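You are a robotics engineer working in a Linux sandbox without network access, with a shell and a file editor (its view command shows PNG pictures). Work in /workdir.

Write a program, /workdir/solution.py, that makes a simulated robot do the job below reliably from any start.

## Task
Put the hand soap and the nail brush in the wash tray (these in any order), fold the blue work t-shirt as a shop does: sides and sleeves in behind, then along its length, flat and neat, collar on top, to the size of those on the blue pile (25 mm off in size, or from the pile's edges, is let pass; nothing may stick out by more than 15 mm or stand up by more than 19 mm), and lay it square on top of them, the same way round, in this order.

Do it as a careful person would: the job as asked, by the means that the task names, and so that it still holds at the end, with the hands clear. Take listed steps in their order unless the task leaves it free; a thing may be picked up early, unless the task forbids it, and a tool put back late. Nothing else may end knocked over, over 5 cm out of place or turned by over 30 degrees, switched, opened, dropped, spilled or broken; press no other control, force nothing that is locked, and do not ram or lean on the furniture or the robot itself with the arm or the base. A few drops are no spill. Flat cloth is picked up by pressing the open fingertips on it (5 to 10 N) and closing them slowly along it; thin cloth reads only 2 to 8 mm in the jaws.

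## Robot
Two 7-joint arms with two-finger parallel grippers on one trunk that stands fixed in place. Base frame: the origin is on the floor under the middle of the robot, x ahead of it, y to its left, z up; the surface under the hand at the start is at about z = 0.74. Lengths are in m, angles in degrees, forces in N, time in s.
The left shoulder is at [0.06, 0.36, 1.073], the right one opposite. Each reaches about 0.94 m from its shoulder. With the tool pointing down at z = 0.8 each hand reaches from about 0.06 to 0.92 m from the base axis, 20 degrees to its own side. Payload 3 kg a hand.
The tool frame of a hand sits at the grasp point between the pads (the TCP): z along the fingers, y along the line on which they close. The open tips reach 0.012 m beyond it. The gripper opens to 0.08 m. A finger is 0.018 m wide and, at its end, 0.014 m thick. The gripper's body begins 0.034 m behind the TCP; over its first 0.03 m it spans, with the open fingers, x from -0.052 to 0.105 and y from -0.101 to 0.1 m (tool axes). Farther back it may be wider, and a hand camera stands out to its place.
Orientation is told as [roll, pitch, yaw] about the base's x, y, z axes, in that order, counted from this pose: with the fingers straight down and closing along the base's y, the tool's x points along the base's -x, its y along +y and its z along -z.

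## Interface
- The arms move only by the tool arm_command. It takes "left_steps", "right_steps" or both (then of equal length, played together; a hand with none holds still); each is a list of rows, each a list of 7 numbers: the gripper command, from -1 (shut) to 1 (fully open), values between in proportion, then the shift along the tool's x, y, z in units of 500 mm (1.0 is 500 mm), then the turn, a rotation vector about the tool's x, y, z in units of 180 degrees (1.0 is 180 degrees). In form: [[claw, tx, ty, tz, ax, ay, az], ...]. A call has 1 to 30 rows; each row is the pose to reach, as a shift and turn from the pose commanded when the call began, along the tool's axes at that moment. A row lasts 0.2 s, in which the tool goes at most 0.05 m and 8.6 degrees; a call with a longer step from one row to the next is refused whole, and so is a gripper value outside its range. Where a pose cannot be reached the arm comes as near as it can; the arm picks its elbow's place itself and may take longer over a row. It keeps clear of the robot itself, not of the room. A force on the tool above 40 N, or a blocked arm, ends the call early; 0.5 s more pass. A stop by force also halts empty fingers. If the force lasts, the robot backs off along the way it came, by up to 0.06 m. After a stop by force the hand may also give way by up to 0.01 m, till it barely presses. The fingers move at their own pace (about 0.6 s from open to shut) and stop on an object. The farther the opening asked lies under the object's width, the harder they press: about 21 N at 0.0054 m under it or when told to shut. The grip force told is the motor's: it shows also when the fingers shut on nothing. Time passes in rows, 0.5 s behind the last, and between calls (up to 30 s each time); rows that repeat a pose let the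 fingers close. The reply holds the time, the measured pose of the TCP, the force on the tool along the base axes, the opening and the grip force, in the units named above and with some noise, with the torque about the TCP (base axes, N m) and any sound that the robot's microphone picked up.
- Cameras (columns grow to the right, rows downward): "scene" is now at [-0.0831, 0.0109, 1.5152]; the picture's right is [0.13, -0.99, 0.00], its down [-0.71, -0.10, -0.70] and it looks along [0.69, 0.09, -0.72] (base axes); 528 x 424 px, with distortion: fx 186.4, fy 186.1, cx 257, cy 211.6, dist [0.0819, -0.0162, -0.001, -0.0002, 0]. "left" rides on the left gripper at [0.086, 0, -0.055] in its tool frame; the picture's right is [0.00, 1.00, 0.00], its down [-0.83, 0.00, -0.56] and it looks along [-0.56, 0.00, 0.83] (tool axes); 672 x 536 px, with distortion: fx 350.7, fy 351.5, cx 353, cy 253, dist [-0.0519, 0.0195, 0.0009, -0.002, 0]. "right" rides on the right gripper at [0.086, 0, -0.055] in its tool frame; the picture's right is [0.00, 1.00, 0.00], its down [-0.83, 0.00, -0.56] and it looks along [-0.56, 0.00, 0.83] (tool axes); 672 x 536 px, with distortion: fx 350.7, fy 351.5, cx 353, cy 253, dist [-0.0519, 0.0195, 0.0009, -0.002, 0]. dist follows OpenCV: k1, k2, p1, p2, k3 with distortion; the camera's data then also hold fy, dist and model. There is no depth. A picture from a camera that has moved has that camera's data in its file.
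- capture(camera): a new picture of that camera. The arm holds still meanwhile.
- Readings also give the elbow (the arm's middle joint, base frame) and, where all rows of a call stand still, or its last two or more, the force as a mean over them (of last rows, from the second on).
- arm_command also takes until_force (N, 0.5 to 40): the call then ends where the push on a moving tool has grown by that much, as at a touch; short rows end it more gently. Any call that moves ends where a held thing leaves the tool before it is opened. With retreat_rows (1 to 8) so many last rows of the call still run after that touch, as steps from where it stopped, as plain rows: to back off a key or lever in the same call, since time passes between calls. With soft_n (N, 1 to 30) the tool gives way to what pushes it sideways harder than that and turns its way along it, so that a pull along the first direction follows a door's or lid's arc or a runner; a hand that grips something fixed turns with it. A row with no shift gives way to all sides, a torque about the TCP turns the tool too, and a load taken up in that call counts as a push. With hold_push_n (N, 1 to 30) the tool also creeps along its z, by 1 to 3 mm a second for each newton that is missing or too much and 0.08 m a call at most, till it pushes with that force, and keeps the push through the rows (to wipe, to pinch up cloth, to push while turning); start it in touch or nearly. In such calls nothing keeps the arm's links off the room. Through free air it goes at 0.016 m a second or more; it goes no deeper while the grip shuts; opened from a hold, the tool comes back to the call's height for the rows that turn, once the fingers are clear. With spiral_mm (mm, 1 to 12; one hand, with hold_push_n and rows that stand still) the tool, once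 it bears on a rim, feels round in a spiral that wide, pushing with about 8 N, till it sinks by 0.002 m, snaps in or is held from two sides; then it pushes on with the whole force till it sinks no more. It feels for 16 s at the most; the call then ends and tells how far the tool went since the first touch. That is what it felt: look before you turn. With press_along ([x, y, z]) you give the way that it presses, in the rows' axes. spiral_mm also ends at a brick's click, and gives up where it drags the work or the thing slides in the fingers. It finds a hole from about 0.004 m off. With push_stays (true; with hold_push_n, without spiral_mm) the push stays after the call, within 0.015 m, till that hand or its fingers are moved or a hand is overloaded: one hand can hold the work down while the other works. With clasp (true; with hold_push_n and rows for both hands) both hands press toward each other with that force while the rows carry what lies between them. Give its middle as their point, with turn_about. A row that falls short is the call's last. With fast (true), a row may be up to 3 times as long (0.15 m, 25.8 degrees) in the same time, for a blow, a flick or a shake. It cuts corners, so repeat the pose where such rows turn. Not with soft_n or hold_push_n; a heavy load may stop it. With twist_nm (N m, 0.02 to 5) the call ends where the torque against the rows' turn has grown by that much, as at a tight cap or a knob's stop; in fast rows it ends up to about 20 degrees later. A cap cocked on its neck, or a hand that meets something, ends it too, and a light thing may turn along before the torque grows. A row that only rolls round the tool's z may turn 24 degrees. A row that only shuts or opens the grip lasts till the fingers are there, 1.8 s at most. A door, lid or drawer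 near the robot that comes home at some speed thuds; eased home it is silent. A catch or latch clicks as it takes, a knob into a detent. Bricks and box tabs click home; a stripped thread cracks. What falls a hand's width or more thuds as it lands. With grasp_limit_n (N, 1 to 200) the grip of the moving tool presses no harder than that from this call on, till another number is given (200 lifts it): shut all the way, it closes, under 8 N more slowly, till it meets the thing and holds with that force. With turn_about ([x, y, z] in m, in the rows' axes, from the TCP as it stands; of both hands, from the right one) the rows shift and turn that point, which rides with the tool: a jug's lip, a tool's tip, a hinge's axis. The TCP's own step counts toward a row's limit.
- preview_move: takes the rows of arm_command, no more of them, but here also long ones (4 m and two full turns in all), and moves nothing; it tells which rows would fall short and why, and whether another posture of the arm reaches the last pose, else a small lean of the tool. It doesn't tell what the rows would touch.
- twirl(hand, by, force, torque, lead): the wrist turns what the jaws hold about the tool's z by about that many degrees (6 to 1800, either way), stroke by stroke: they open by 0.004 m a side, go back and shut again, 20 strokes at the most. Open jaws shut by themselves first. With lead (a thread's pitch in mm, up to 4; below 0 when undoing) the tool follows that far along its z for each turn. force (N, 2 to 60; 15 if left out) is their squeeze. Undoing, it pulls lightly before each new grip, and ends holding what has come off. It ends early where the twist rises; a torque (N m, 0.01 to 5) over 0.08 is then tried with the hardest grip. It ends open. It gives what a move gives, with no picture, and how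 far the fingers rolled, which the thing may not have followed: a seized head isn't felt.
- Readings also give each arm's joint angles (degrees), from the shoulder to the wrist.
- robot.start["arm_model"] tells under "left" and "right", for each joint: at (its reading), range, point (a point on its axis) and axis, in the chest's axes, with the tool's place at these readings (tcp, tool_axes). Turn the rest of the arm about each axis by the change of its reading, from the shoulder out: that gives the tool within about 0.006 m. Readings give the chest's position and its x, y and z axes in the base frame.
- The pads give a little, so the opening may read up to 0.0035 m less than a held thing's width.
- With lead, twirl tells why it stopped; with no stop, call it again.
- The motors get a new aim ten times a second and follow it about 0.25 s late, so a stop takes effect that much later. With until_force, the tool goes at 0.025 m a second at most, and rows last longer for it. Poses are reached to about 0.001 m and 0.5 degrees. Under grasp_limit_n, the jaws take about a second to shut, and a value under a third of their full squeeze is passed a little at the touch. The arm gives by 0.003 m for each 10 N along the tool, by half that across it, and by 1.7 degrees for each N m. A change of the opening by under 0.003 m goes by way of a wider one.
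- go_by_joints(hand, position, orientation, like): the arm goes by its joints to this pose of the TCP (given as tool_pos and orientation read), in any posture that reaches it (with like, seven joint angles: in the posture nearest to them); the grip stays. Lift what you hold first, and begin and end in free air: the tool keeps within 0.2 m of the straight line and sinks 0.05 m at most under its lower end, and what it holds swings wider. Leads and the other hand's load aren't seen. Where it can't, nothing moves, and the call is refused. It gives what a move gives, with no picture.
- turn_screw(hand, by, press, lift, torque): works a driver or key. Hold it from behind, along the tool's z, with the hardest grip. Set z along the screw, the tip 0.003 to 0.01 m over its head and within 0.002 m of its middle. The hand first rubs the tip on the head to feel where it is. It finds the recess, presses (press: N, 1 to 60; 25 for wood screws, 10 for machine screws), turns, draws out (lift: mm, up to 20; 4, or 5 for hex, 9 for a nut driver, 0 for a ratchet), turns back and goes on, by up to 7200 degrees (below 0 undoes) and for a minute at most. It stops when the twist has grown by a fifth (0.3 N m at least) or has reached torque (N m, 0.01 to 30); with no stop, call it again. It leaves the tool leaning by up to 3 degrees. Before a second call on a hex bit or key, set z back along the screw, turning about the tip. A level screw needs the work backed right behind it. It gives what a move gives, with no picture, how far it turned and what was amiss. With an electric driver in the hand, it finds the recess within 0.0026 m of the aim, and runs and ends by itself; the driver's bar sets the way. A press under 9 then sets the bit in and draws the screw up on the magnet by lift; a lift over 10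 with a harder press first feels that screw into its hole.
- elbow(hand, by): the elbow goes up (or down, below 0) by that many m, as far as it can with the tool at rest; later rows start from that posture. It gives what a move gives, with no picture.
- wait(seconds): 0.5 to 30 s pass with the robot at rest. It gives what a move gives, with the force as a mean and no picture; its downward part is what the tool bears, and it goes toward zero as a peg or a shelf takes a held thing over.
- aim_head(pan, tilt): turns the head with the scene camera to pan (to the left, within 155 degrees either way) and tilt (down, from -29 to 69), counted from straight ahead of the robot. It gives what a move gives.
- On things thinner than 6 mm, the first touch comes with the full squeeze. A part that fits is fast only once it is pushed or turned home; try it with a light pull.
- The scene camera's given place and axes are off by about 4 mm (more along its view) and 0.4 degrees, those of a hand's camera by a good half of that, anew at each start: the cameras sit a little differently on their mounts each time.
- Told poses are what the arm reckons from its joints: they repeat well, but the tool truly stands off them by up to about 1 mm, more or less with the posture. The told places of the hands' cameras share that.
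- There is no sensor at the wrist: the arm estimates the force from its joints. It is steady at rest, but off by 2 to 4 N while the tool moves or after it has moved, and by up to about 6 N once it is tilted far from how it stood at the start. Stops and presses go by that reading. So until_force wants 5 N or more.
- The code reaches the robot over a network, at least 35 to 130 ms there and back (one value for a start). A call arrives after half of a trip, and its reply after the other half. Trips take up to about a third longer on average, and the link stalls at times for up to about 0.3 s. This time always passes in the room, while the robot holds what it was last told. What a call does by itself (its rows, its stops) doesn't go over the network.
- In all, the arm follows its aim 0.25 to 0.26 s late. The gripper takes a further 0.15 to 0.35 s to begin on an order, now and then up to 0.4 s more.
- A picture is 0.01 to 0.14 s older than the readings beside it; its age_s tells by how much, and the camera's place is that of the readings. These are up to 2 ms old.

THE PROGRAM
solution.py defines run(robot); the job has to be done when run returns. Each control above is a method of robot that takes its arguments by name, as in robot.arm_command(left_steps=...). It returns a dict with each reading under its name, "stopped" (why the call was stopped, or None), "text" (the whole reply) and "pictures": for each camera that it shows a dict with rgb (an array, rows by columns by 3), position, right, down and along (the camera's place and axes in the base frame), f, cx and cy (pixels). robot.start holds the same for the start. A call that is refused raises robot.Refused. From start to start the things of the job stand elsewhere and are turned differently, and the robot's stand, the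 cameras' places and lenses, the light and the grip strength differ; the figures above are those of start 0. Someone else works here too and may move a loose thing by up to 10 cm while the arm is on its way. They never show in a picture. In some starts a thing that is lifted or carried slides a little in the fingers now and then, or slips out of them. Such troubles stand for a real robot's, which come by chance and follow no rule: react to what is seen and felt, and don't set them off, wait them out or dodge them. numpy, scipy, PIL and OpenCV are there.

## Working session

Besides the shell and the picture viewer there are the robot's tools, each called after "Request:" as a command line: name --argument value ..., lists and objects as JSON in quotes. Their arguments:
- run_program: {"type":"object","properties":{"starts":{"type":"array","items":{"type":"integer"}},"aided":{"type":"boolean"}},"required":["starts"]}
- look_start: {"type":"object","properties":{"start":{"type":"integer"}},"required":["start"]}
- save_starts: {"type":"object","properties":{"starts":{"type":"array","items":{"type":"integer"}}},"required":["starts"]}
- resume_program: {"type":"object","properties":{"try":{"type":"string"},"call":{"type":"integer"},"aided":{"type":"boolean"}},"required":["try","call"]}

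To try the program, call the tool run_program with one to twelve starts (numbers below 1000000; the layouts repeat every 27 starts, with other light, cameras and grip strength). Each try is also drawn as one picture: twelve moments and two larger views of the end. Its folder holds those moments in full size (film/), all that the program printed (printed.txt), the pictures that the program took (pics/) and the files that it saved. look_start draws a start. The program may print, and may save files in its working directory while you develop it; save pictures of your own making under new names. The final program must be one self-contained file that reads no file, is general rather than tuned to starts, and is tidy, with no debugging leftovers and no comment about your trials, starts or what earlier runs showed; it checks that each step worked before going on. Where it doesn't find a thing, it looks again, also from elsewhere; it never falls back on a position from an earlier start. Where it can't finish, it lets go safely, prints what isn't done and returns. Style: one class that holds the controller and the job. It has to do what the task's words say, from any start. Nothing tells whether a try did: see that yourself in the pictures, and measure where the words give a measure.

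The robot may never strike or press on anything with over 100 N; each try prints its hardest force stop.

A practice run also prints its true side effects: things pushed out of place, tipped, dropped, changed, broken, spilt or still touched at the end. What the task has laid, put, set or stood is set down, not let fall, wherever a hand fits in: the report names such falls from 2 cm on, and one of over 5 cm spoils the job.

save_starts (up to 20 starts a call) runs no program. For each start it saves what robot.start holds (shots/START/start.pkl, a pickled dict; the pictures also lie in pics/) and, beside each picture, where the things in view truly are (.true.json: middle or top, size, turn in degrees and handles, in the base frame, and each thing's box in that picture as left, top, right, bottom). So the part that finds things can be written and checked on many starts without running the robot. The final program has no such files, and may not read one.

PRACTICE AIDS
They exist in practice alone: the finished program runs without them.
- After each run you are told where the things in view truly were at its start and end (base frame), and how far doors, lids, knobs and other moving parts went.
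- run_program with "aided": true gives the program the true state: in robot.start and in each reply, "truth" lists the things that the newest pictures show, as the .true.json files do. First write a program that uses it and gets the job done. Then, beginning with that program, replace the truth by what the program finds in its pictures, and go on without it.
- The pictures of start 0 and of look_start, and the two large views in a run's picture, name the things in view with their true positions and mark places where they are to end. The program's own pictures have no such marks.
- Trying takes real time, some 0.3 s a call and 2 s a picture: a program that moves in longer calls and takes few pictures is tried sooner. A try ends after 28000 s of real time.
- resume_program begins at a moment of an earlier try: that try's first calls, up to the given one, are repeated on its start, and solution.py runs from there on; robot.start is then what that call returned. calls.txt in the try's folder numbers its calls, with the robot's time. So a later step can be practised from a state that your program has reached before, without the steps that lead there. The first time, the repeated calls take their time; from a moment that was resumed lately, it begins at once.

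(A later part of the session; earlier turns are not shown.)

```bash
cd /workdir && ls && wc -l src/* && cat src/a_head.py
```

```text
dev
pics
runs
shots
solution.py
src
start0
tmp
  415 src/a_head.py
  198 src/b_tray.py
  159 src/c_spread.py
  227 src/d_fold.py
    4 src/z_run.py
 1003 total
"""Put the soap and the nail brush in the wash tray, fold the work t-shirt and lay it on the pile.

A hand's pose is the vector [x, y, z, yaw, lean toward +x, lean toward +y] (m, degrees).
A thing on the table is the vector [x, y, heading of its long side, length, width].
"""
from itertools import permutations

import cv2
import numpy as np
from scipy import ndimage
from scipy.spatial.transform import Rotation

HANDS = ("left", "right")
SHOULDER = {"left": np.array([0.06, 0.36, 1.073]), "right": np.array([0.06, -0.36, 1.073])}
FINGERS_DOWN = np.diag([-1.0, 1.0, -1.0])
PLAIN_POSTURE = [0, 0, 0, 115, 0, 60, 0]
WIDE = 0.08                     # the gripper's full opening
TIP = 0.012                     # the fingertips reach this far beyond the TCP
FINGER = 0.018                  # a finger's width
ONE_PLY, TWO_PLY, FOUR_PLY = 0.0012, 0.003, 0.0052      # the least that the jaws read on so many layers of cloth
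TABLE = 0.74
CLOTH = TABLE + 0.004           # top of a shirt that lies flat
PRESSED = TABLE + 0.0022        # fingertips aimed at this height press on it with 5 to 7 N

# The top view: a grid on a level plane, rows along x and columns along y.
CELL = 0.002
GRID = np.stack(np.meshgrid(np.arange(0.3, 1.3, CELL), np.arange(-0.95, 0.95, CELL), indexing="ij"), -1)

# Colour, rough length and width, and the heights between which the outline is seen.
THINGS = {
    "hand soap": ("green", 0.075, 0.046, 0.744, 0.762),
    "nail brush": ("wood", 0.084, 0.032, 0.758, 0.765),
    "wash tray": ("yellow", 0.16, 0.14, 0.755, 0.762),
    "pile": ("blue", 0.35, 0.278, 0.762, 0.775),
    "pile with the shirt": ("blue", 0.36, 0.29, 0.762, 0.8),
}
ON_EDGE = {"hand soap": 0.024, "nail brush": 0.013}     # the width of that colour when the thing has fallen on its side
PILE_TOP, PILE_WIDTH = 0.779, 0.268
PILE_AHEAD, PILE_BEHIND = 0.177, 0.166          # from the middle of its outline to the collar's peaks and to the fold
WORK_PLACE = (0.627, -0.341, 31.5)              # the pile is brought here, where the left hand gets over its collar
DRAG_PRESS, PILE_GIVE = 12, 1 / 2300          # the press that draws the pile along, and how far it sinks for each newton
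TURN_RADIUS = 0.17              # of the pile's friction on the table

# The shirt's cut, and how it is folded.
HALF_HEM = 0.223
HALF_PRINT = 0.093              # from the middle line to the end of the name on the chest
SHOULDER_FROM_PRINT = 0.149     # up the shirt from the name to the shoulder, on the line of the side fold
SHOULDER_FROM_CORNER = (0.623, -0.122)          # that point from the hem's corner: up the side seam, and outward
TAUT, STRETCH = 1.8, 1 / 230    # the pull that keeps a held line straight, and how far it gives for each newton
FOLD_LINE = 0.618               # the length of a side fold when it is taut
FOLDED_WIDTH = 0.258
FOLDED_LENGTH = 0.358           # of cloth from the collar's peaks to the cross fold
CROSS_LEAN = {"left": 12, "right": 24}          # the wrists lean apart on the cross fold
# The hands' way onto the pile: how far ahead of its near edge, how high over it, and how far the left and the right one pitch.
LAY = ((0.345, 0.37, (62, 45)), (0.335, 0.33, (60, 45)), (0.18, 0.195, (45, 40)), (0.065, 0.075, (40, 37)), (0.013, 0.03, (38, 36)))
# Where the laid shirt's folds spring up: along the pile, to its left, and the yaw of the fingers that pat them down.
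CORNERS = ((0.11, 0.095, 0), (-0.14, 0.09, 90), (-0.14, -0.09, 90), (0.08, -0.105, 0))
# Drawing the shirt onto the table: the hands' distance from its front edge, at what slope, and how far they have yet to go left.
DRAW = ((0.26, 70, 0.171), (0.26, 45, 0.133), (0.27, 25, 0.095), (0.3, 10, 0.057), (0.345, 3, 0))
HEM_INSET, SHOULDER_INSET = 0.016, 0.024
HALF_SPAN = 0.067               # held this far from the middle line, a side that is folded under hangs in balance and stays shut
LET_PASS = (0.0255, 0.0155, 0.0195)             # off the pile's edges, sticking out, standing up
SLEEVE_ON_HEAP = (0.0, -0.043)
SLEEVE_HEIGHT = 0.054
SLEEVE_YAW = 37
HEM_ON_HEAP = (0.165, -0.015)


def vec(*values):
    return np.array(values, float)


def unit(heading):
    return vec(np.cos(np.radians(heading)), np.sin(np.radians(heading)))


def heading_of(direction):
    return np.degrees(np.arctan2(direction[1], direction[0]))


def nearest_turn(angle, to, period=360):
    return to + (angle - to + period / 2) % period - period / 2


def pose(xy, z, yaw=0, lean=(0, 0)):
    return vec(xy[0], xy[1], z, yaw, lean[0], lean[1])


def shifted(hand_pose, xy=(0, 0), z=0):
    return hand_pose + pose(xy, z)


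def tilt(lean):
    return Rotation.from_rotvec(np.radians([lean[1], -lean[0], 0]))


def axes_of(hand_pose):
    turn = tilt(hand_pose[4:]) * Rotation.from_euler("z", hand_pose[3], degrees=True)
    return turn.as_matrix() @ FINGERS_DOWN


def angles_of(turn, near_yaw):
    """The yaw and the two leans that make up a turn."""
    along = turn.apply([0, 0, -1])
    lean = unit(heading_of(along)) * np.degrees(np.arccos(np.clip(-along[2], -1, 1)))
    return vec(nearest_turn(heading_of((tilt(lean).inv() * turn).apply([1, 0, 0])), near_yaw), *lean)


def turn_between(axes, other):
    return Rotation.from_matrix(axes.T @ other).as_rotvec()


def spare_reach(hand, hand_pose):
    """How much farther the arm could stretch at this pose."""
    along = axes_of(hand_pose)[:, 2]
    arm = SHOULDER[hand] - (hand_pose[:3] - 0.207 * along)
    rise = arm @ along
    return 0.7194 - np.hypot(rise, np.sqrt(arm @ arm - rise * rise) - 0.088)


def reaching(hand, xy, z, yaw, level_tips=False, lean=(0, 0)):
    """The pose with the least added lean that reaches a point; with level_tips both fingertips stay at one height."""
    outward = heading_of(np.array(xy) - SHOULDER[hand][:2])
    way = unit(nearest_turn(yaw, outward, 180) if level_tips else outward)
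    options = [pose(xy, z, yaw, lean + way * more) for more in range(0, 110, 2)]
    return max(options, key=lambda option: min(spare_reach(hand, option), 0.01))


def tips_at(hand, xy, z, yaw, lean=0):
    """The pose that puts both fingertips at a height, leaning along the yaw by at least so much."""
    place = reaching(hand, xy, z + TIP, yaw, level_tips=True, lean=lean * unit(yaw))
    slant = np.radians(np.hypot(*place[4:]))
    return shifted(place, z=TIP * (np.cos(slant) - 1) + FINGER / 2 * np.sin(slant))


def project(picture, points):
    """The pixels at which a picture shows these points."""
    rays = points - picture["position"]
    depth = np.maximum(rays @ np.array(picture["along"]), 1e-3)
    x, y = rays @ np.array(picture["right"]) / depth, rays @ np.array(picture["down"]) / depth
    k1, k2, p1, p2, k3 = picture["dist"]
    r2 = np.minimum(x * x + y * y, 4)
    gain = 1 + r2 * (k1 + r2 * (k2 + r2 * k3))
    column = picture["f"] * (x * gain + 2 * p1 * x * y + p2 * (r2 + 2 * x * x)) + picture["cx"]
    row = picture["fy"] * (y * gain + 2 * p2 * x * y + p1 * (r2 + 2 * y * y)) + picture["cy"]
    return column.astype(np.float32), row.astype(np.float32)


def top_view(picture, layer, z):
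    """A layer of the picture, cast on the level plane at height z."""
    column, row = project(picture, np.dstack([GRID, np.full(GRID.shape[:2], z)]))
    return cv2.remap(layer.astype(np.float32), column, row, cv2.INTER_LINEAR)


def blurred(layer, pixels):
    return cv2.GaussianBlur(layer, (0, 0), pixels)


def disc(radius):
    side = 2 * int(round(radius / CELL)) + 1
    return cv2.getStructuringElement(cv2.MORPH_ELLIPSE, (side, side))


def grown(mask, radius):
    change = cv2.dilate if radius > 0 else cv2.erode
    return change(mask.astype(np.uint8), disc(abs(radius))) > 0


def patches(mask, least_area):
    """The connected parts of a top view's mask, the largest first."""
    labels, _ = ndimage.label(mask)
    areas = np.bincount(labels.ravel())[1:] * CELL ** 2
    return [labels == index + 1 for index in np.argsort(-areas) if areas[index] >= least_area]


def box_around(points):
    centre, size, angle = cv2.minAreaRect((points * 1000).astype(np.float32))
    heading = nearest_turn(angle if size[0] >= size[1] else angle + 90, 0, 180)
    return vec(centre[0] / 1000, centre[1] / 1000, heading, max(size) / 1000 + CELL / 2, min(size) / 1000 + CELL / 2)


def box_along_edges(points, heading):
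    """The box around points that is turned as their straight sides and near edge are."""
    local, slopes = in_frame(points, vec(0, 0, heading)), []
    for axis, side in ((1, 1), (1, -1), (0, -1)):
        stations, reach = profile(local, axis, side)
        inner = slice(len(stations) // 8, -len(stations) // 5)
        slopes.append(fit_line(stations[inner], reach[inner])[0] * (1 if axis else -1))
    frame = vec(0, 0, heading + np.degrees(np.mean(slopes)))
    low, high = np.percentile(in_frame(points, frame), (0.1, 99.9), axis=0)
    return vec(*from_frame(frame, *(low + high) / 2), frame[2], *(high - low + CELL))


def in_frame(points, frame):
    """Points as [along, to the left of] a frame [x, y, heading]."""
    return (points - frame[:2]) @ np.stack([unit(frame[2]), unit(frame[2] + 90)], 1)


def from_frame(frame, along, left):
    return frame[:2] + along * unit(frame[2]) + left * unit(frame[2] + 90)


def covered_by(box, margin=0.0):
    return (np.abs(in_frame(GRID, box)) <= box[3:5] / 2 + margin).all(-1)


def profile(points, axis, side):
    """The outline of points on one side (+1 or -1) of an axis: stations across it, and the reach at each."""
    across = np.round(points[:, 1 - axis] / (2 * CELL)).astype(int)
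    stations = np.unique(across)
    return stations * 2 * CELL, side * np.array(ndimage.maximum(side * points[:, axis], across - stations[0] + 1, stations - stations[0] + 1))


def fit_line(stations, values):
    """Slope and offset of the line that most of the values follow."""
    first, second = np.triu_indices(len(stations), max(1, len(stations) // 4))
    slope = np.median((values[second] - values[first]) / (stations[second] - stations[first]))
    return slope, np.median(values - slope * stations)


class Job:
    def __init__(self, robot):
        self.robot = robot
        self.state = robot.start
        self.aim = {hand: self.measured(hand, 0) for hand in HANDS}
        self.gap = {hand: WIDE for hand in HANDS}
        self.table_colour = {}
        self.pile_name = "pile"
        self.shirt_place = np.zeros(GRID.shape[:2], bool)

    # ---- moving ----

    def measured(self, hand, near_yaw):
        turn = Rotation.from_euler("xyz", self.state[hand + "_orientation"], degrees=True)
        return vec(*self.state[hand + "_tool_pos"], *angles_of(turn, near_yaw))

    def opening(self, hand):
        return self.state[hand + "_opening"]

    def play(self, rows, **options):
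        """Play a list of (pose, opening) for each hand. Tells whether it ran to its end."""
        count = len(next(iter(rows.values())))
        for first in range(0, count, 30):
            steps = {}
            for hand in rows:
                origin, axes = self.aim[hand][:3], axes_of(self.aim[hand])
                part = rows[hand][first:first + 30]
                steps[hand + "_steps"] = [
                    vec(2 * gap / WIDE - 1, *((goal[:3] - origin) @ axes / 0.5), *(turn_between(axes, axes_of(goal)) / np.pi)).tolist()
                    for goal, gap in part]
            self.state = self.robot.arm_command(**steps, **options)
            for hand in rows:
                goal, self.gap[hand] = rows[hand][first:first + 30][-1]
                actual = self.measured(hand, self.aim[hand][3] if self.state["stopped"] else goal[3])
                strayed = np.linalg.norm(actual[:3] - goal[:3]) > 0.015 or np.abs(actual[3:] - goal[3:]).max() > 4
                self.aim[hand] = actual if strayed or self.state["stopped"] or "out of reach" in self.state["text"] else goal
            if self.state["stopped"]:
                return False
        return True

    def move(self, paths, speed=0.23, rest=0, gaps=None, **options):
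        """Lead each hand through its poses, both in step, easing in and out."""
        count = max(map(len, paths.values()))
        keys = {hand: np.array([self.aim[hand], *path, *path[-1:] * (count - len(path))]) for hand, path in paths.items()}
        legs = np.full(count, 1e-3)
        for key in keys.values():
            change = np.diff(key, axis=0)
            turn = np.hypot(change[:, 3], np.linalg.norm(change[:, 4:], axis=1)) + np.abs(change[:, 3]) * key[1:, 4:].any(1) * 0.3
            legs = np.max([legs, np.linalg.norm(change[:, :3], axis=1) / speed, turn / 38], 0)
        times = np.append(0, np.cumsum(legs))
        ramp = min(0.6, times[-1])
        middles = 0.2 * (np.arange(np.ceil((times[-1] + ramp) / 0.2)) + 0.5)
        pace = np.minimum(1, np.minimum(middles, middles[::-1]) / ramp)
        moments = np.append(np.cumsum(pace) / pace.sum(), np.ones(rest)) * times[-1]
        return self.play({hand: [(vec(*(np.interp(moment, times, values) for values in key.T)), (gaps or self.gap).get(hand, self.gap[hand]))
                                 for moment in moments] for hand, key in keys.items()}, **options)

    def travel(self, paths, **options):
        """A move of empty hands on which nothing should be met. An arm that gets stuck is unwound and sent again."""
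        for _ in range(2):
            self.move(paths, **options)
            stuck = [hand for hand, path in paths.items() if np.linalg.norm(self.aim[hand][:3] - path[-1][:3]) > 0.03]
            if not stuck:
                return
            if min(self.gap.values()) == 0:
                break
            for hand in stuck:
                self.move({hand: [shifted(self.aim[hand], z=max(TABLE + 0.25 - self.aim[hand][2], 0.01))]})
                self.unwind(hand, pose((0.55, 1.2 * SHOULDER[hand][1]), 1.1))
            paths = {hand: [pose(path[0], max(path[0][2], TABLE + 0.2), path[0][3], path[0][4:]), *path] if hand in stuck else path[-1:]
                     for hand, path in paths.items()}
        raise RuntimeError(f"a hand does not get where it should ({self.state['stopped'] or 'out of reach'})")

    def unwind(self, hand, goal):
        """Take an arm by its joints to a pose in free air, in its plain posture."""
        turn = Rotation.from_matrix(axes_of(goal) @ FINGERS_DOWN).as_euler("xyz", degrees=True)
        self.state = self.robot.go_by_joints(hand=hand, position=goal[:3].tolist(), orientation=turn.tolist(), like=PLAIN_POSTURE)
        self.aim[hand] = self.measured(hand, goal[3])

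    def straighten(self, hands):
        """Unwind the arms whose upper arm has twisted round; the hands stay where they are."""
        for hand in hands:
            if abs(self.state[hand + "_joint angles"][2]) > 35:
                self.unwind(hand, self.aim[hand])

    def raise_hands(self, places):
        """Take the hands, open, high over these places, from where their cameras overlook the table."""
        self.travel({hand: [shifted(self.aim[hand], z=0.08 * (self.aim[hand][2] < TABLE + 0.1)), pose(xy, 1.25)] for hand, xy in places.items()},
                    gaps=dict.fromkeys(places, WIDE))
        self.straighten(places)

    def grip(self, gaps, rows=3, **options):
        return self.play({hand: [(self.aim[hand], gap)] * rows for hand, gap in gaps.items()}, **options)

    def pinch(self, spots, gap=WIDE, least=ONE_PLY, tries=3):
        """Press the open fingertips on flat cloth and shut them along it. Tells whether each hand has caught enough."""
        for _ in range(tries):
            self.travel({hand: [shifted(spot, z=0.05), shifted(spot, z=0.016)] for hand, spot in spots.items()}, gaps=dict.fromkeys(spots, gap))
            self.move({hand: [spot] for hand, spot in spots.items()}, speed=0.06)
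            self.grip(dict.fromkeys(spots, 0), rows=1)
            spots = {hand: shifted(spot, z=-0.0008) for hand, spot in spots.items() if self.opening(hand) < least}
            if not spots:
                return True
            self.grip(dict.fromkeys(spots, gap), rows=1)
        return False

    # ---- seeing ----

    def look(self, hand):
        """A picture from a hand's camera, with a mask for each colour of the job."""
        picture = dict(self.robot.capture(camera=hand)["pictures"][hand])
        return self.sort_colours(hand, picture)

    def sort_colours(self, hand, picture):
        rgb = blurred(picture["rgb"].astype(np.float32), 1)
        colour, unclipped = np.log(rgb + 4), rgb[..., 0] < 245
        clear = np.zeros(unclipped.shape, bool)
        clear[2:342, 2:-2] = True          # the fingers fill the rows below
        if hand not in self.table_colour:
            bright = rgb[..., 0] >= min(np.percentile(rgb[clear, 0], 65), 190)
            self.table_colour[hand] = np.median(colour[clear & bright & unclipped], 0)
        red, green, blue = np.moveaxis(colour - self.table_colour[hand], -1, 0)
        lit = clear & (green > -2)
        picture["masks"] = {
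            "clear": clear,
            "blue": clear & unclipped & (blue - red > 0.36) & (blue - green > 0.15),
            "green": lit & (green - red > 0.2) & (green - blue > 0.05),
            "wood": lit & (green - red < -0.1) & (blue - red < -0.24) & (green - blue < 0.48),
            "yellow": lit & (green - blue > 0.55),
        }
        return picture

    @staticmethod
    def seen(picture, colour, *heights):
        """Where a colour lies in the top view; with several heights, the ground plan of a thing that spans them."""
        return np.all([top_view(picture, picture["masks"][colour], z) > 0.5 for z in heights], 0)

    def spot(self, picture, name):
        """Where a picture shows the whole of a thing, or None."""
        colour, length, width, low, high = THINGS[name]
        narrow = ON_EDGE.get(name, width)
        mask = ndimage.binary_fill_holes(grown(grown(self.seen(picture, colour, low, high), 0.002), -0.002)) & ~self.shirt_place
        hidden = grown(~self.seen(picture, "clear", low, high), 0.002)
        for patch in patches(grown(grown(mask, -max(narrow / 8, 0.004)), max(narrow / 8, 0.004)), 0.55 * length * narrow):
            box = box_around(GRID[patch])
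            solid = patch.sum() * CELL ** 2 > 0.8 * box[3] * (box[4] - CELL)
            whole = (patch & hidden).sum() * CELL < width / 8
            on_table = box[0] > self.table_front and box[1] < self.table_end - 0.012
            if name in ON_EDGE and (not on_table or (np.abs(in_frame(box[:2], self.pile)) < self.pile[3:] / 2 - 0.03).all()):
                continue
            if solid and whole and abs(box[3] / length - 1) < 0.25 and 0.75 * narrow < box[4] < 1.25 * width:
                return box_along_edges(GRID[patch], box[2]) if colour == "blue" else box
        return None

    def survey(self, views):
        """Raise the hands over these places across the table and take a picture with each."""
        self.raise_hands({hand: (0.55, y) for hand, y in views.items()})
        return [self.look(hand) for hand in views]

    def find(self, name, pictures=()):
        """Find a thing in the pictures at hand, else look for it from other places."""
        for views in (None, {"left": 0.25, "right": -0.4}, {"left": 0.55, "right": -0.1}, {"left": 0.0, "right": -0.6}):
            for picture in self.survey(views) if views else pictures:
                box = self.spot(picture, name)
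                if box is not None:
                    return box
        raise RuntimeError(f"the {name} is not to be seen")

    def shirt_in(self, picture, *heights):
        """The shirt's outline in the top view: the largest blue patch on the table beside the pile."""
        mask = ndimage.binary_fill_holes(self.seen(picture, "blue", *heights))
        mask &= ~covered_by(self.pile, 0.02) & (GRID[..., 1] < self.table_end)
        found = patches(grown(grown(mask, -0.004), 0.004), 0.02)
        return found[0] if found else None

    def table_edge(self, pictures, axis, side, low, high):
        """Where along an axis the bright table ends, on one side (+1 or -1); it is sought between two corners."""
        places = []
        for picture in pictures:
            light = top_view(picture, np.log(picture["rgb"][..., 0] + 4.0), TABLE)
            drop = -side * np.gradient(blurred(light, 1.5), axis=axis)
            drop *= grown(self.seen(picture, "clear", TABLE), -0.01) & ((GRID > low) & (GRID < high)).all(-1)
            steps = np.take_along_axis(GRID[..., axis], drop.argmax(axis, keepdims=True), axis).ravel()
            places.extend(steps[drop.max(axis) > 0.03])
        if len(places) < 30:
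            raise RuntimeError("the table's edge is not to be seen")
        return np.median(places)

    def take_stock(self):
        pictures = self.survey({"left": 0.25, "right": -0.4})
        self.table_front = self.table_edge(pictures, 0, -1, (0.4, -0.3), (0.68, 0.6))
        self.table_end = self.table_edge(pictures[:1], 1, 1, (self.table_front + 0.02, 0.5), (self.table_front + 0.3, 0.95))
        self.tray = self.tray_home = self.find("wash tray", pictures)
        self.pile = self.pile_home = self.find("pile", pictures[::-1])
        return pictures
```

```bash
cd /workdir && cat src/b_tray.py
```

```text
    # ---- the soap and the nail brush ----

    def aside(self, hand):
        """The way that takes the other hand out of this one's way."""
        other = HANDS[hand == "left"]
        return {other: [pose((0.5, SHOULDER[other][1] * 1.45), 1.08, self.aim[other][3])]}

    def lies_in_tray(self, item):
        corners = np.array([from_frame(item, a * item[3] / 2, b * item[4] / 2) for a in (-1, 1) for b in (-1, 1)])
        return (np.abs(in_frame(corners, self.tray)) < self.tray[3:] / 2 - 0.001).all()

    def pick(self, hand, name, item, off_centre):
        """Look at the item from close by and grip it across its width. Tells whether it is held."""
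        for _ in range(3):
            yaw = nearest_turn(item[2], -90 if hand == "left" else 90, 180)
            self.travel({hand: [pose(item, TABLE + 0.13, yaw)], **self.aside(hand)}, gaps={hand: WIDE})
            before, item = item, self.spot(self.look(hand), name)
            if item is None:
                return False
            if np.linalg.norm(item[:2] - before[:2]) < 0.03:
                break
        width = THINGS[name][2]
        gap = min(width + abs(item[4] - width) + 0.018, WIDE)
        grasp = pose(from_frame(item, off_centre, 0), TABLE + 0.018, nearest_turn(item[2], yaw, 180))
        if spare_reach(hand, grasp) < 0:
            return False
        self.travel({hand: [shifted(grasp, z=0.06), shifted(grasp, z=0.03)]}, gaps={hand: gap})
        self.move({hand: [grasp]}, until_force=8)
        if self.aim[hand][2] > grasp[2] + 0.007:
            return False
        self.grip({hand: 0}, rows=6)
        if not max(item[4] - 0.012, 0.015) < self.opening(hand) < width + 0.009:
            self.grip({hand: gap})
            return False
        return True

    def carry(self, hand, way, floor):
        """Carry the held item just over the things on the table and set it down. Tells whether it got there."""
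        width, start = self.opening(hand), self.aim[hand]
        lifted = start[2] + 0.04
        path = [shifted(start, z=0.04)] + [pose(xy, lifted, yaw) for xy, yaw in way]
        down = shifted(path[-1], z=floor - TABLE - 0.04)
        if not self.move({hand: path + [shifted(down, z=0.02)]}, speed=0.18) or self.opening(hand) < width - 0.01:
            if self.opening(hand) < 0.01:
                return False
            down = pose(self.aim[hand], start[2], self.aim[hand][3])
        self.move({hand: [shifted(down, z=-0.006)]}, until_force=6)
        if self.aim[hand][2] > down[2] + 0.01 and floor > TABLE and self.opening(hand) > 0.01:
            self.move({hand: [pose(self.aim[hand], lifted, self.aim[hand][3]), pose(*way[-2][:1], lifted, way[-2][1])]}, speed=0.15)
            self.move({hand: [pose(self.aim[hand], start[2] - 0.006, self.aim[hand][3])]}, until_force=6)
        self.grip({hand: min(width + 0.014, WIDE)}, rows=4)
        return True

    def handover_place(self, picture):
        """The freest place near the table's front that both hands reach."""
        taken = ~self.seen(picture, "clear", TABLE) | (GRID[..., 0] < self.table_front)
        for colour in ("blue", "green", "wood", "yellow"):
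            taken |= grown(grown(self.seen(picture, colour, TABLE + 0.015), -0.004), 0.004)
        room = ndimage.distance_transform_edt(~taken)
        for hand in HANDS:
            room[np.linalg.norm(GRID - SHOULDER[hand][:2], axis=-1) > 0.76] = 0
        return GRID[np.unravel_index(room.argmax(), room.shape)]

    def stow(self, name, item, slot):
        """Put an item in the tray, slot from its middle; the right hand passes on what the left cannot reach."""
        for attempt in range(8):
            if self.lies_in_tray(item):
                return
            hand = "left" if spare_reach("left", pose(item, TABLE + 0.018)) > 0.012 else "right"
            if hand == "right":
                place = self.handover_place(self.survey({"right": -0.15, "left": 0.45})[0])
                way, floor = [(place, 90)], TABLE
            else:
                lane, yaw = self.table_front + 0.055, self.tray[2] - 90
                way = [((lane, item[1]), yaw), ((lane, self.tray[1] - 0.15), yaw), (from_frame(self.tray, slot, 0), yaw)]
                floor = TABLE + 0.004
            arrived = self.pick(hand, name, item, (0, 0, 0.012, -0.012)[attempt % 4]) and self.carry(hand, way, floor)
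            here = self.aim[hand]
            self.travel({hand: [shifted(here, z=0.08), pose(here, TABLE + 0.26, here[3])]})
            picture = self.look(hand)
            item = self.find(name, [picture])
            if hand == "left" and arrived:
                self.tray = self.tray_home = self.find("wash tray", [picture])
        if not self.lies_in_tray(item):
            raise RuntimeError(f"the {name} could not be put in the tray")

    def fill_tray(self, pictures):
        slots = {"hand soap": 0.029, "nail brush": -0.036}
        items = {name: self.find(name, pictures) for name in slots}
        for name in sorted(slots, key=lambda name: -items[name][1]):
            self.stow(name, items[name], slots[name])

    # ---- sliding the tray and the pile ----

    @staticmethod
    def stroke(hand, box, goal, side, lean, off_centre):
        """The poses that push a box toward its goal, at side degrees from its heading; off centre, it turns too."""
        frame = vec(*box[:2], box[2] + side)
        depth, goal_depth = (box[3], goal[3]) if side == 0 else (box[4], goal[4])
        length = (goal[:2] - box[:2]) @ unit(goal[2] + side)
        turn = -np.degrees(off_centre * length / TURN_RADIUS ** 2)
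        length /= np.cos(np.radians(goal[2] - box[2] - turn / 2))
        yaw = frame[2] if hand == "right" else nearest_turn(frame[2], -45, 180)
        path = []
        for part in (0, 0, 0.3, 0.7, 1):
            now = vec(*frame[:2] + part * length * unit(frame[2] + part * turn / 2), frame[2] + part * turn)
            behind = (goal_depth / 2 if path else depth / 2 + 0.02) + FINGER / 2 + lean * 0.0002
            path.append(pose(from_frame(now, -behind, off_centre), TABLE + 0.0165 + lean * 0.00025, yaw + part * turn, lean * unit(now[2])))
        return path

    def shove(self, hand, box, goal, side, lean=0, speed=0.1):
        """Push a box along the table with two open fingertips, low on its side. Tells about where it got to."""
        room = max((box[4] if side == 0 else box[3]) / 2 - 0.055, 0)
        length = max((goal[:2] - box[:2]) @ unit(goal[2] + side), 0.005)
        wanted = np.clip(-np.radians(goal[2] - box[2]) / length * TURN_RADIUS ** 2, -room, room)
        strokes = [self.stroke(hand, box, goal, side, lean, off_centre)
                   for off_centre in sorted([wanted, *np.linspace(-room, room, 13)], key=lambda option: abs(option - wanted))]
        start, *path = max(strokes, key=lambda path: min(0.004, *(spare_reach(hand, place) for place in path)))
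        self.travel({hand: [shifted(start, z=0.12), shifted(start, z=0.03)], **self.aside(hand)}, gaps={hand: WIDE})
        if self.move({hand: [start]}, until_force=8):
            self.move({hand: path}, speed=speed)
        end = self.aim[hand]
        clear = shifted(end, -0.015 * unit(box[2] + side), 0.004)
        self.travel({hand: [clear, shifted(clear, z=0.08)]})
        return from_frame(end[[0, 1, 3]], *in_frame(box[:2], path[0][[0, 1, 3]]))

    def slide_tray(self, y):
        """Push the tray along the table's front, till its middle is at y."""
        goal = vec(self.tray_home[0], y, *self.tray_home[2:])
        for _ in range(3):
            if abs(y - self.tray[1]) < 0.012:
                return
            self.shove("left", self.tray, goal, 90 * np.sign(y - self.tray[1]))
            self.travel({"left": [pose((self.tray[0] - 0.06, y), TABLE + 0.26, -45)]})
            self.tray = self.find("wash tray", [self.look("left")])
        if abs(y - self.tray[1]) > 0.025:
            raise RuntimeError("the wash tray does not slide")

    def return_tray(self):
        self.slide_tray(self.tray_home[1])
        self.fill_tray([self.look("left")])

    def look_over(self, xy):
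        self.raise_hands({"right": (np.clip(xy[0] - 0.2, 0.42, 0.58), xy[1])})
        return self.look("right")

    def view_pile(self, xy):
        self.pile = self.find(self.pile_name, [self.look_over(xy)])

    def drag_pile(self, xy):
        """Draw the pile toward xy by pressing on its top. Tells about where it got to."""
        way = xy - self.pile[:2]
        yaw = np.clip(nearest_turn(heading_of(-way), 45), -100, 190)        # the fingers trail
        press = tips_at("right", from_frame(self.pile, -0.02, 0), PILE_TOP - 0.007, yaw, lean=12)
        self.travel({"right": [shifted(press, z=0.09), shifted(press, z=0.015)], **self.aside("right")}, gaps={"right": WIDE})
        idle = self.state["right_force"][2]
        if self.move({"right": [press]}, speed=0.02):
            missing = DRAG_PRESS - (self.state["right_force"][2] - idle)
            press = shifted(press, z=-np.clip(missing * PILE_GIVE, -0.002, 0.005))
            self.move({"right": [press, shifted(press, way * (1 + 0.003 / np.linalg.norm(way)))]}, speed=0.05)
        self.travel({"right": [shifted(self.aim["right"], z=0.07)]})
        return self.pile[:2] + self.aim["right"][:2] - press[:2]

    def fetch_pile(self):
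        """Bring the pile to where both hands reach over it: draw it near, then push it in from the side, turning it."""
        self.view_pile(self.pile)
        self.pile_home = self.pile
        goal = vec(*WORK_PLACE, *self.pile[3:])
        for _ in range(5):
            turn = max(goal[2] - self.pile[2], 5)
            run_up = goal[:2] - np.radians(turn) * TURN_RADIUS ** 2 / 0.115 * unit(goal[2] + 90 - turn / 2)
            if np.linalg.norm(run_up - self.pile[:2]) < 0.03:
                break
            self.view_pile(self.drag_pile(run_up))
        for _ in range(3):
            self.view_pile(self.shove("right", self.pile, goal, 90))
            if min(spare_reach(hand, place) for key in self.way_onto_pile() for hand, place in key.items()) > 0.003:
                return
            goal[:2] = self.pile[:2] + max(0.02, -in_frame(self.pile[:2], goal)[1]) * unit(goal[2] + 90)
        raise RuntimeError("the pile does not slide")

    def return_pile(self):
        """Push the pile back to its place, with the fingers leaning clear of the shirt on it: sideways while it is near, then ahead."""
        home = self.pile_home
        for count in range(8):
            ahead, left = -in_frame(self.pile[:2], home)
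            drift = max(ahead, 0) * max(np.radians(self.pile[2] - home[2]) + 4.2 * left, 0) / 3      # to the left, of a pile that is still turned
            slack = 0.012 if count < 2 else 0.022
            if not -max(slack, ahead / 10) < left - drift < max(0.028, ahead / 4):
                goal = vec(*from_frame(home, 0, -drift), *home[2:])
                self.view_pile(self.shove("right", self.pile, goal, 90 * np.sign(left - drift), lean=14, speed=0.06))
            elif ahead > slack:
                self.view_pile(self.shove("right", self.pile, home, 0, lean=10, speed=0.06))
            else:
                break
        if np.linalg.norm(self.pile[:2] - home[:2]) > 0.04 or abs(self.pile[2] - home[2]) > 25:
            raise RuntimeError("the pile does not slide back")
```

```bash
cd /workdir && cat src/c_spread.py
```

```text
    # ---- spreading the shirt ----

    def find_shirt(self, y, *heights):
        """The shirt's outline in the top view, and the picture that shows it."""
        for view in (y, y + 0.1, y - 0.1):
            self.raise_hands({"left": (0.55, view), "right": (0.55, view - 0.65)})
            picture = self.look("left")
            mask = self.shirt_in(picture, *heights)
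            if mask is not None:
                return mask, picture
        raise RuntimeError("the shirt is not to be seen")

    @staticmethod
    def chest_print(mask, picture, z):
        """The points of the white name on the shirt's chest."""
        red, inner = top_view(picture, picture["rgb"][..., 0], z), grown(mask, -0.012)
        green = top_view(picture, picture["rgb"][..., 1], z)
        ink = inner & (red > 2 * np.median(red[inner])) & (green > 1.5 * np.median(green[inner]))
        words = patches(grown(grown(ink, 0.01), -0.008), 0.0015)
        return GRID[words[0] & ink] if words else np.empty((0, 2))

    @staticmethod
    def corner_near(mask, xy, radius):
        """A place to pinch just inside the outline's sharpest corner near xy, or None."""
        cover = cv2.filter2D(mask.astype(np.float32), -1, disc(0.022) / disc(0.022).sum())
        distance = np.linalg.norm(GRID - xy, axis=-1)
        score = np.where(mask & (distance < radius), cover + 2 * distance, np.inf)
        tip = np.unravel_index(score.argmin(), score.shape)
        if not score[tip] < 0.6:
            return None
        inward = GRID[mask & (np.linalg.norm(GRID - GRID[tip], axis=-1) < 0.025)].mean(0) - GRID[tip]
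        return GRID[tip] + 0.016 * inward / np.linalg.norm(inward)

    def take_sleeve(self, heap):
        """Nip the flap that lies on top of the heap, no deeper than it takes to catch it. Tells whether it is held."""
        xy = from_frame(heap, *SLEEVE_ON_HEAP)
        for z in TABLE + SLEEVE_HEIGHT - vec(0, 0.009, 0.018, 0.027):
            nip = reaching("right", xy, z, heap[2] + SLEEVE_YAW)
            self.travel({"right": [shifted(nip, z=0.06), nip]}, gaps={"right": 0.05})
            self.grip({"right": 0}, rows=1)
            self.move({"right": [shifted(nip, (0, -0.03), 0.04)]})
            if self.opening("right") > ONE_PLY:
                return True
        return False

    def take_hem_corner(self, xy):
        for _ in range(3):
            self.travel({"left": [pose(xy + (0, 0.03), TABLE + 0.14)]}, gaps={"left": WIDE})
            mask = grown(grown(self.seen(self.look("left"), "blue", CLOTH + 0.006), -0.002), 0.002)
            corner = self.corner_near(mask, xy, 0.05)
            if corner is not None and self.pinch({"left": tips_at("left", corner, CLOTH, 0)}, 0.056, tries=1):
                return
        raise RuntimeError("the hem's corner could not be taken")

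    def take_from_heap(self):
        """Take one side of the shirt: the sleeve's end in the right hand, the hem's corner in the left."""
        for _ in range(2):
            points = GRID[self.find_shirt(0.15, CLOTH, TABLE + 0.03)[0]]
            axis = np.linalg.eigh(np.cov(points.T))[1][:, 1]
            axis *= -np.sign((((points - points.mean(0)) @ axis) ** 3).mean())     # toward the broad end
            heap = vec(*points.mean(0), heading_of(axis))
            corner = from_frame(heap, *HEM_ON_HEAP)
            self.travel({"left": [pose(corner + (-0.05, 0.2), TABLE + 0.2)],
                         "right": [pose(heap[:2] + (-0.03, -0.1), TABLE + 0.2, heap[2] + SLEEVE_YAW)]})
            if self.take_sleeve(heap):
                self.travel({"right": [pose(from_frame(heap, -0.14, 0), TABLE + 0.15, 180)], "left": [pose(corner + (0, 0.03), TABLE + 0.14)]})
                return self.take_hem_corner(corner)
        raise RuntimeError("the sleeve could not be taken")

    def take_far_side(self, mask):
        """Take the two far corners of a shirt that lies spread, but not smooth."""
        spots = {}
        for hand, way, yaw in (("left", 45, 0), ("right", -25, 180)):
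            points = GRID[mask & (np.linalg.norm(GRID - SHOULDER[hand][:2], axis=-1) < 0.87)]
            tip = points[(points @ unit(way)).argmax()]
            spots[hand] = tips_at(hand, points[np.linalg.norm(points - tip, axis=1) < 0.04].mean(0), PRESSED, yaw)
        self.travel({hand: [shifted(spot, z=0.15)] for hand, spot in spots.items()})
        if not self.pinch(spots, 0.056):
            raise RuntimeError("the shirt's far side could not be taken")

    def holding(self):
        if min(self.opening(hand) for hand in HANDS) < ONE_PLY:
            raise RuntimeError("the shirt slipped from a hand")

    def lead(self, places, yaws, **options):
        """Move the cloth in both hands through places: for each a pair of (xy, z)."""
        self.sweep([{hand: reaching(hand, *place[side], yaws[side]) for side, hand in enumerate(HANDS)} for place in places], **options)

    def sweep(self, keys, **options):
        """Move the cloth in both hands through pairs of poses."""
        self.travel({hand: [key[hand] for key in keys] for hand in HANDS}, **options)
        self.holding()

    def let_go(self, gap, ways):
        """Open both hands and draw them off the cloth, each along its way."""
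        self.grip(dict.fromkeys(HANDS, gap), rows=1)
        self.move({hand: [shifted(self.aim[hand], way[:2], way[2]), shifted(self.aim[hand], way[:2], 0.09)] for hand, way in zip(HANDS, ways)})

    def tension(self):
        """How hard the cloth between the hands pulls on them."""
        line = self.aim["left"][:3] - self.aim["right"][:3]
        return (vec(*self.state["right_force"]) - self.state["left_force"]) @ line / np.linalg.norm(line) / 2

    def lay_open(self):
        """Let the shirt hang from its side, then draw it over the table's front edge, so that it lies smooth, face up."""
        span, edge, slant, yaws = 0.525, self.table_front, 0.19, (0, 180)
        left = max(-0.13, self.pile[1] + 0.27) + span

        def hang(x, y, z, dip=0.0):
            return ((x, y), z + dip / 2), ((x, y - np.sqrt(span ** 2 - dip ** 2)), z - dip / 2)

        self.lead([(((0.7, 0.25), 1.0), ((0.7, -0.15), 1.1)), hang(0.55, 0.36, 1.33, -0.06)], yaws)
        # With the sleeve held low, the collar falls free of the body.
        self.lead([hang(edge - 0.09, left - slant, 1.2), hang(edge - 0.09, left - slant, 1.08, 0.215)], yaws, rest=3)
        self.lead([hang(edge - 0.075, left - slant, TABLE + 0.25, -0.01)], yaws)
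        places = []
        for drawn, slope, rest in DRAW:
            ends = [(edge, CLOTH + 0.004) + (drawn + extra) * unit(slope) for extra in (-0.007, 0.007)]
            places.append([((x, y - rest), z) for (x, z), y in zip(ends, (left, left - span))])
        self.lead(places, yaws)
        self.let_go(0.04, [(0, 0.04, 0.01), (0, -0.04, 0.01)])

    def shoulder_point(self, mask, picture, frame):
        """Where the far side's fold line meets the shoulder, and how much is tucked under there; the frame heads up the shirt."""
        name = in_frame(self.chest_print(mask, picture, CLOTH), frame)
        if len(name) < 30:
            return None, np.inf
        end = np.percentile(name[:, 1], 99.5)
        line = end - HALF_PRINT + FOLDED_WIDTH / 2
        top = np.interp(line, *profile(in_frame(GRID[mask], frame), 0, 1))
        return from_frame(frame, top, line), np.median(name[name[:, 1] > end - 0.05, 0]) + SHOULDER_FROM_PRINT - top

    def side_fold_line(self, mask, picture):
        """The ends, at hem and shoulder, of the line on which the far side folds in, and the shoulder's tuck; None unless the shirt lies open, face up."""
        mask = mask & (GRID[..., 0] > self.table_front + 0.005)
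        (ys, far), (xs, left) = profile(GRID[mask], 0, 1), profile(GRID[mask], 1, 1)
        seam = (ys < ys[-1] - 0.08) & (ys > ys[-1] - 0.3)
        hem = xs < np.median(far[ys > ys[-1] - 0.3]) - 0.04
        if min(seam.sum(), hem.sum()) < 30:
            return None
        (seam_slope, seam_x), (hem_slope, hem_y) = fit_line(ys[seam], far[seam]), fit_line(xs[hem], left[hem])
        y = (hem_y + hem_slope * seam_x) / (1 - hem_slope * seam_slope)
        corner = vec(seam_x + seam_slope * y, y, heading_of((-seam_slope, -1)))     # heading up the side seam
        shoulder, tucked = self.shoulder_point(mask, picture, corner)
        if tucked > 0.05 or abs(seam_slope + hem_slope) > 0.3 or np.abs(in_frame(shoulder, corner) + (tucked, 0) - SHOULDER_FROM_CORNER).max() > 0.04:
            return None
        return corner[:2] + (HALF_HEM - FOLDED_WIDTH / 2) * unit(heading_of((-1, -hem_slope))), shoulder, tucked

    def spread_shirt(self):
        self.take_from_heap()
        for _ in range(3):
            self.lay_open()
            mask, picture = self.find_shirt(0.15, CLOTH)
            line = self.side_fold_line(mask, picture)
            if line is not None:
                return line
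            self.take_far_side(mask)
        raise RuntimeError("the shirt does not lie open")
```

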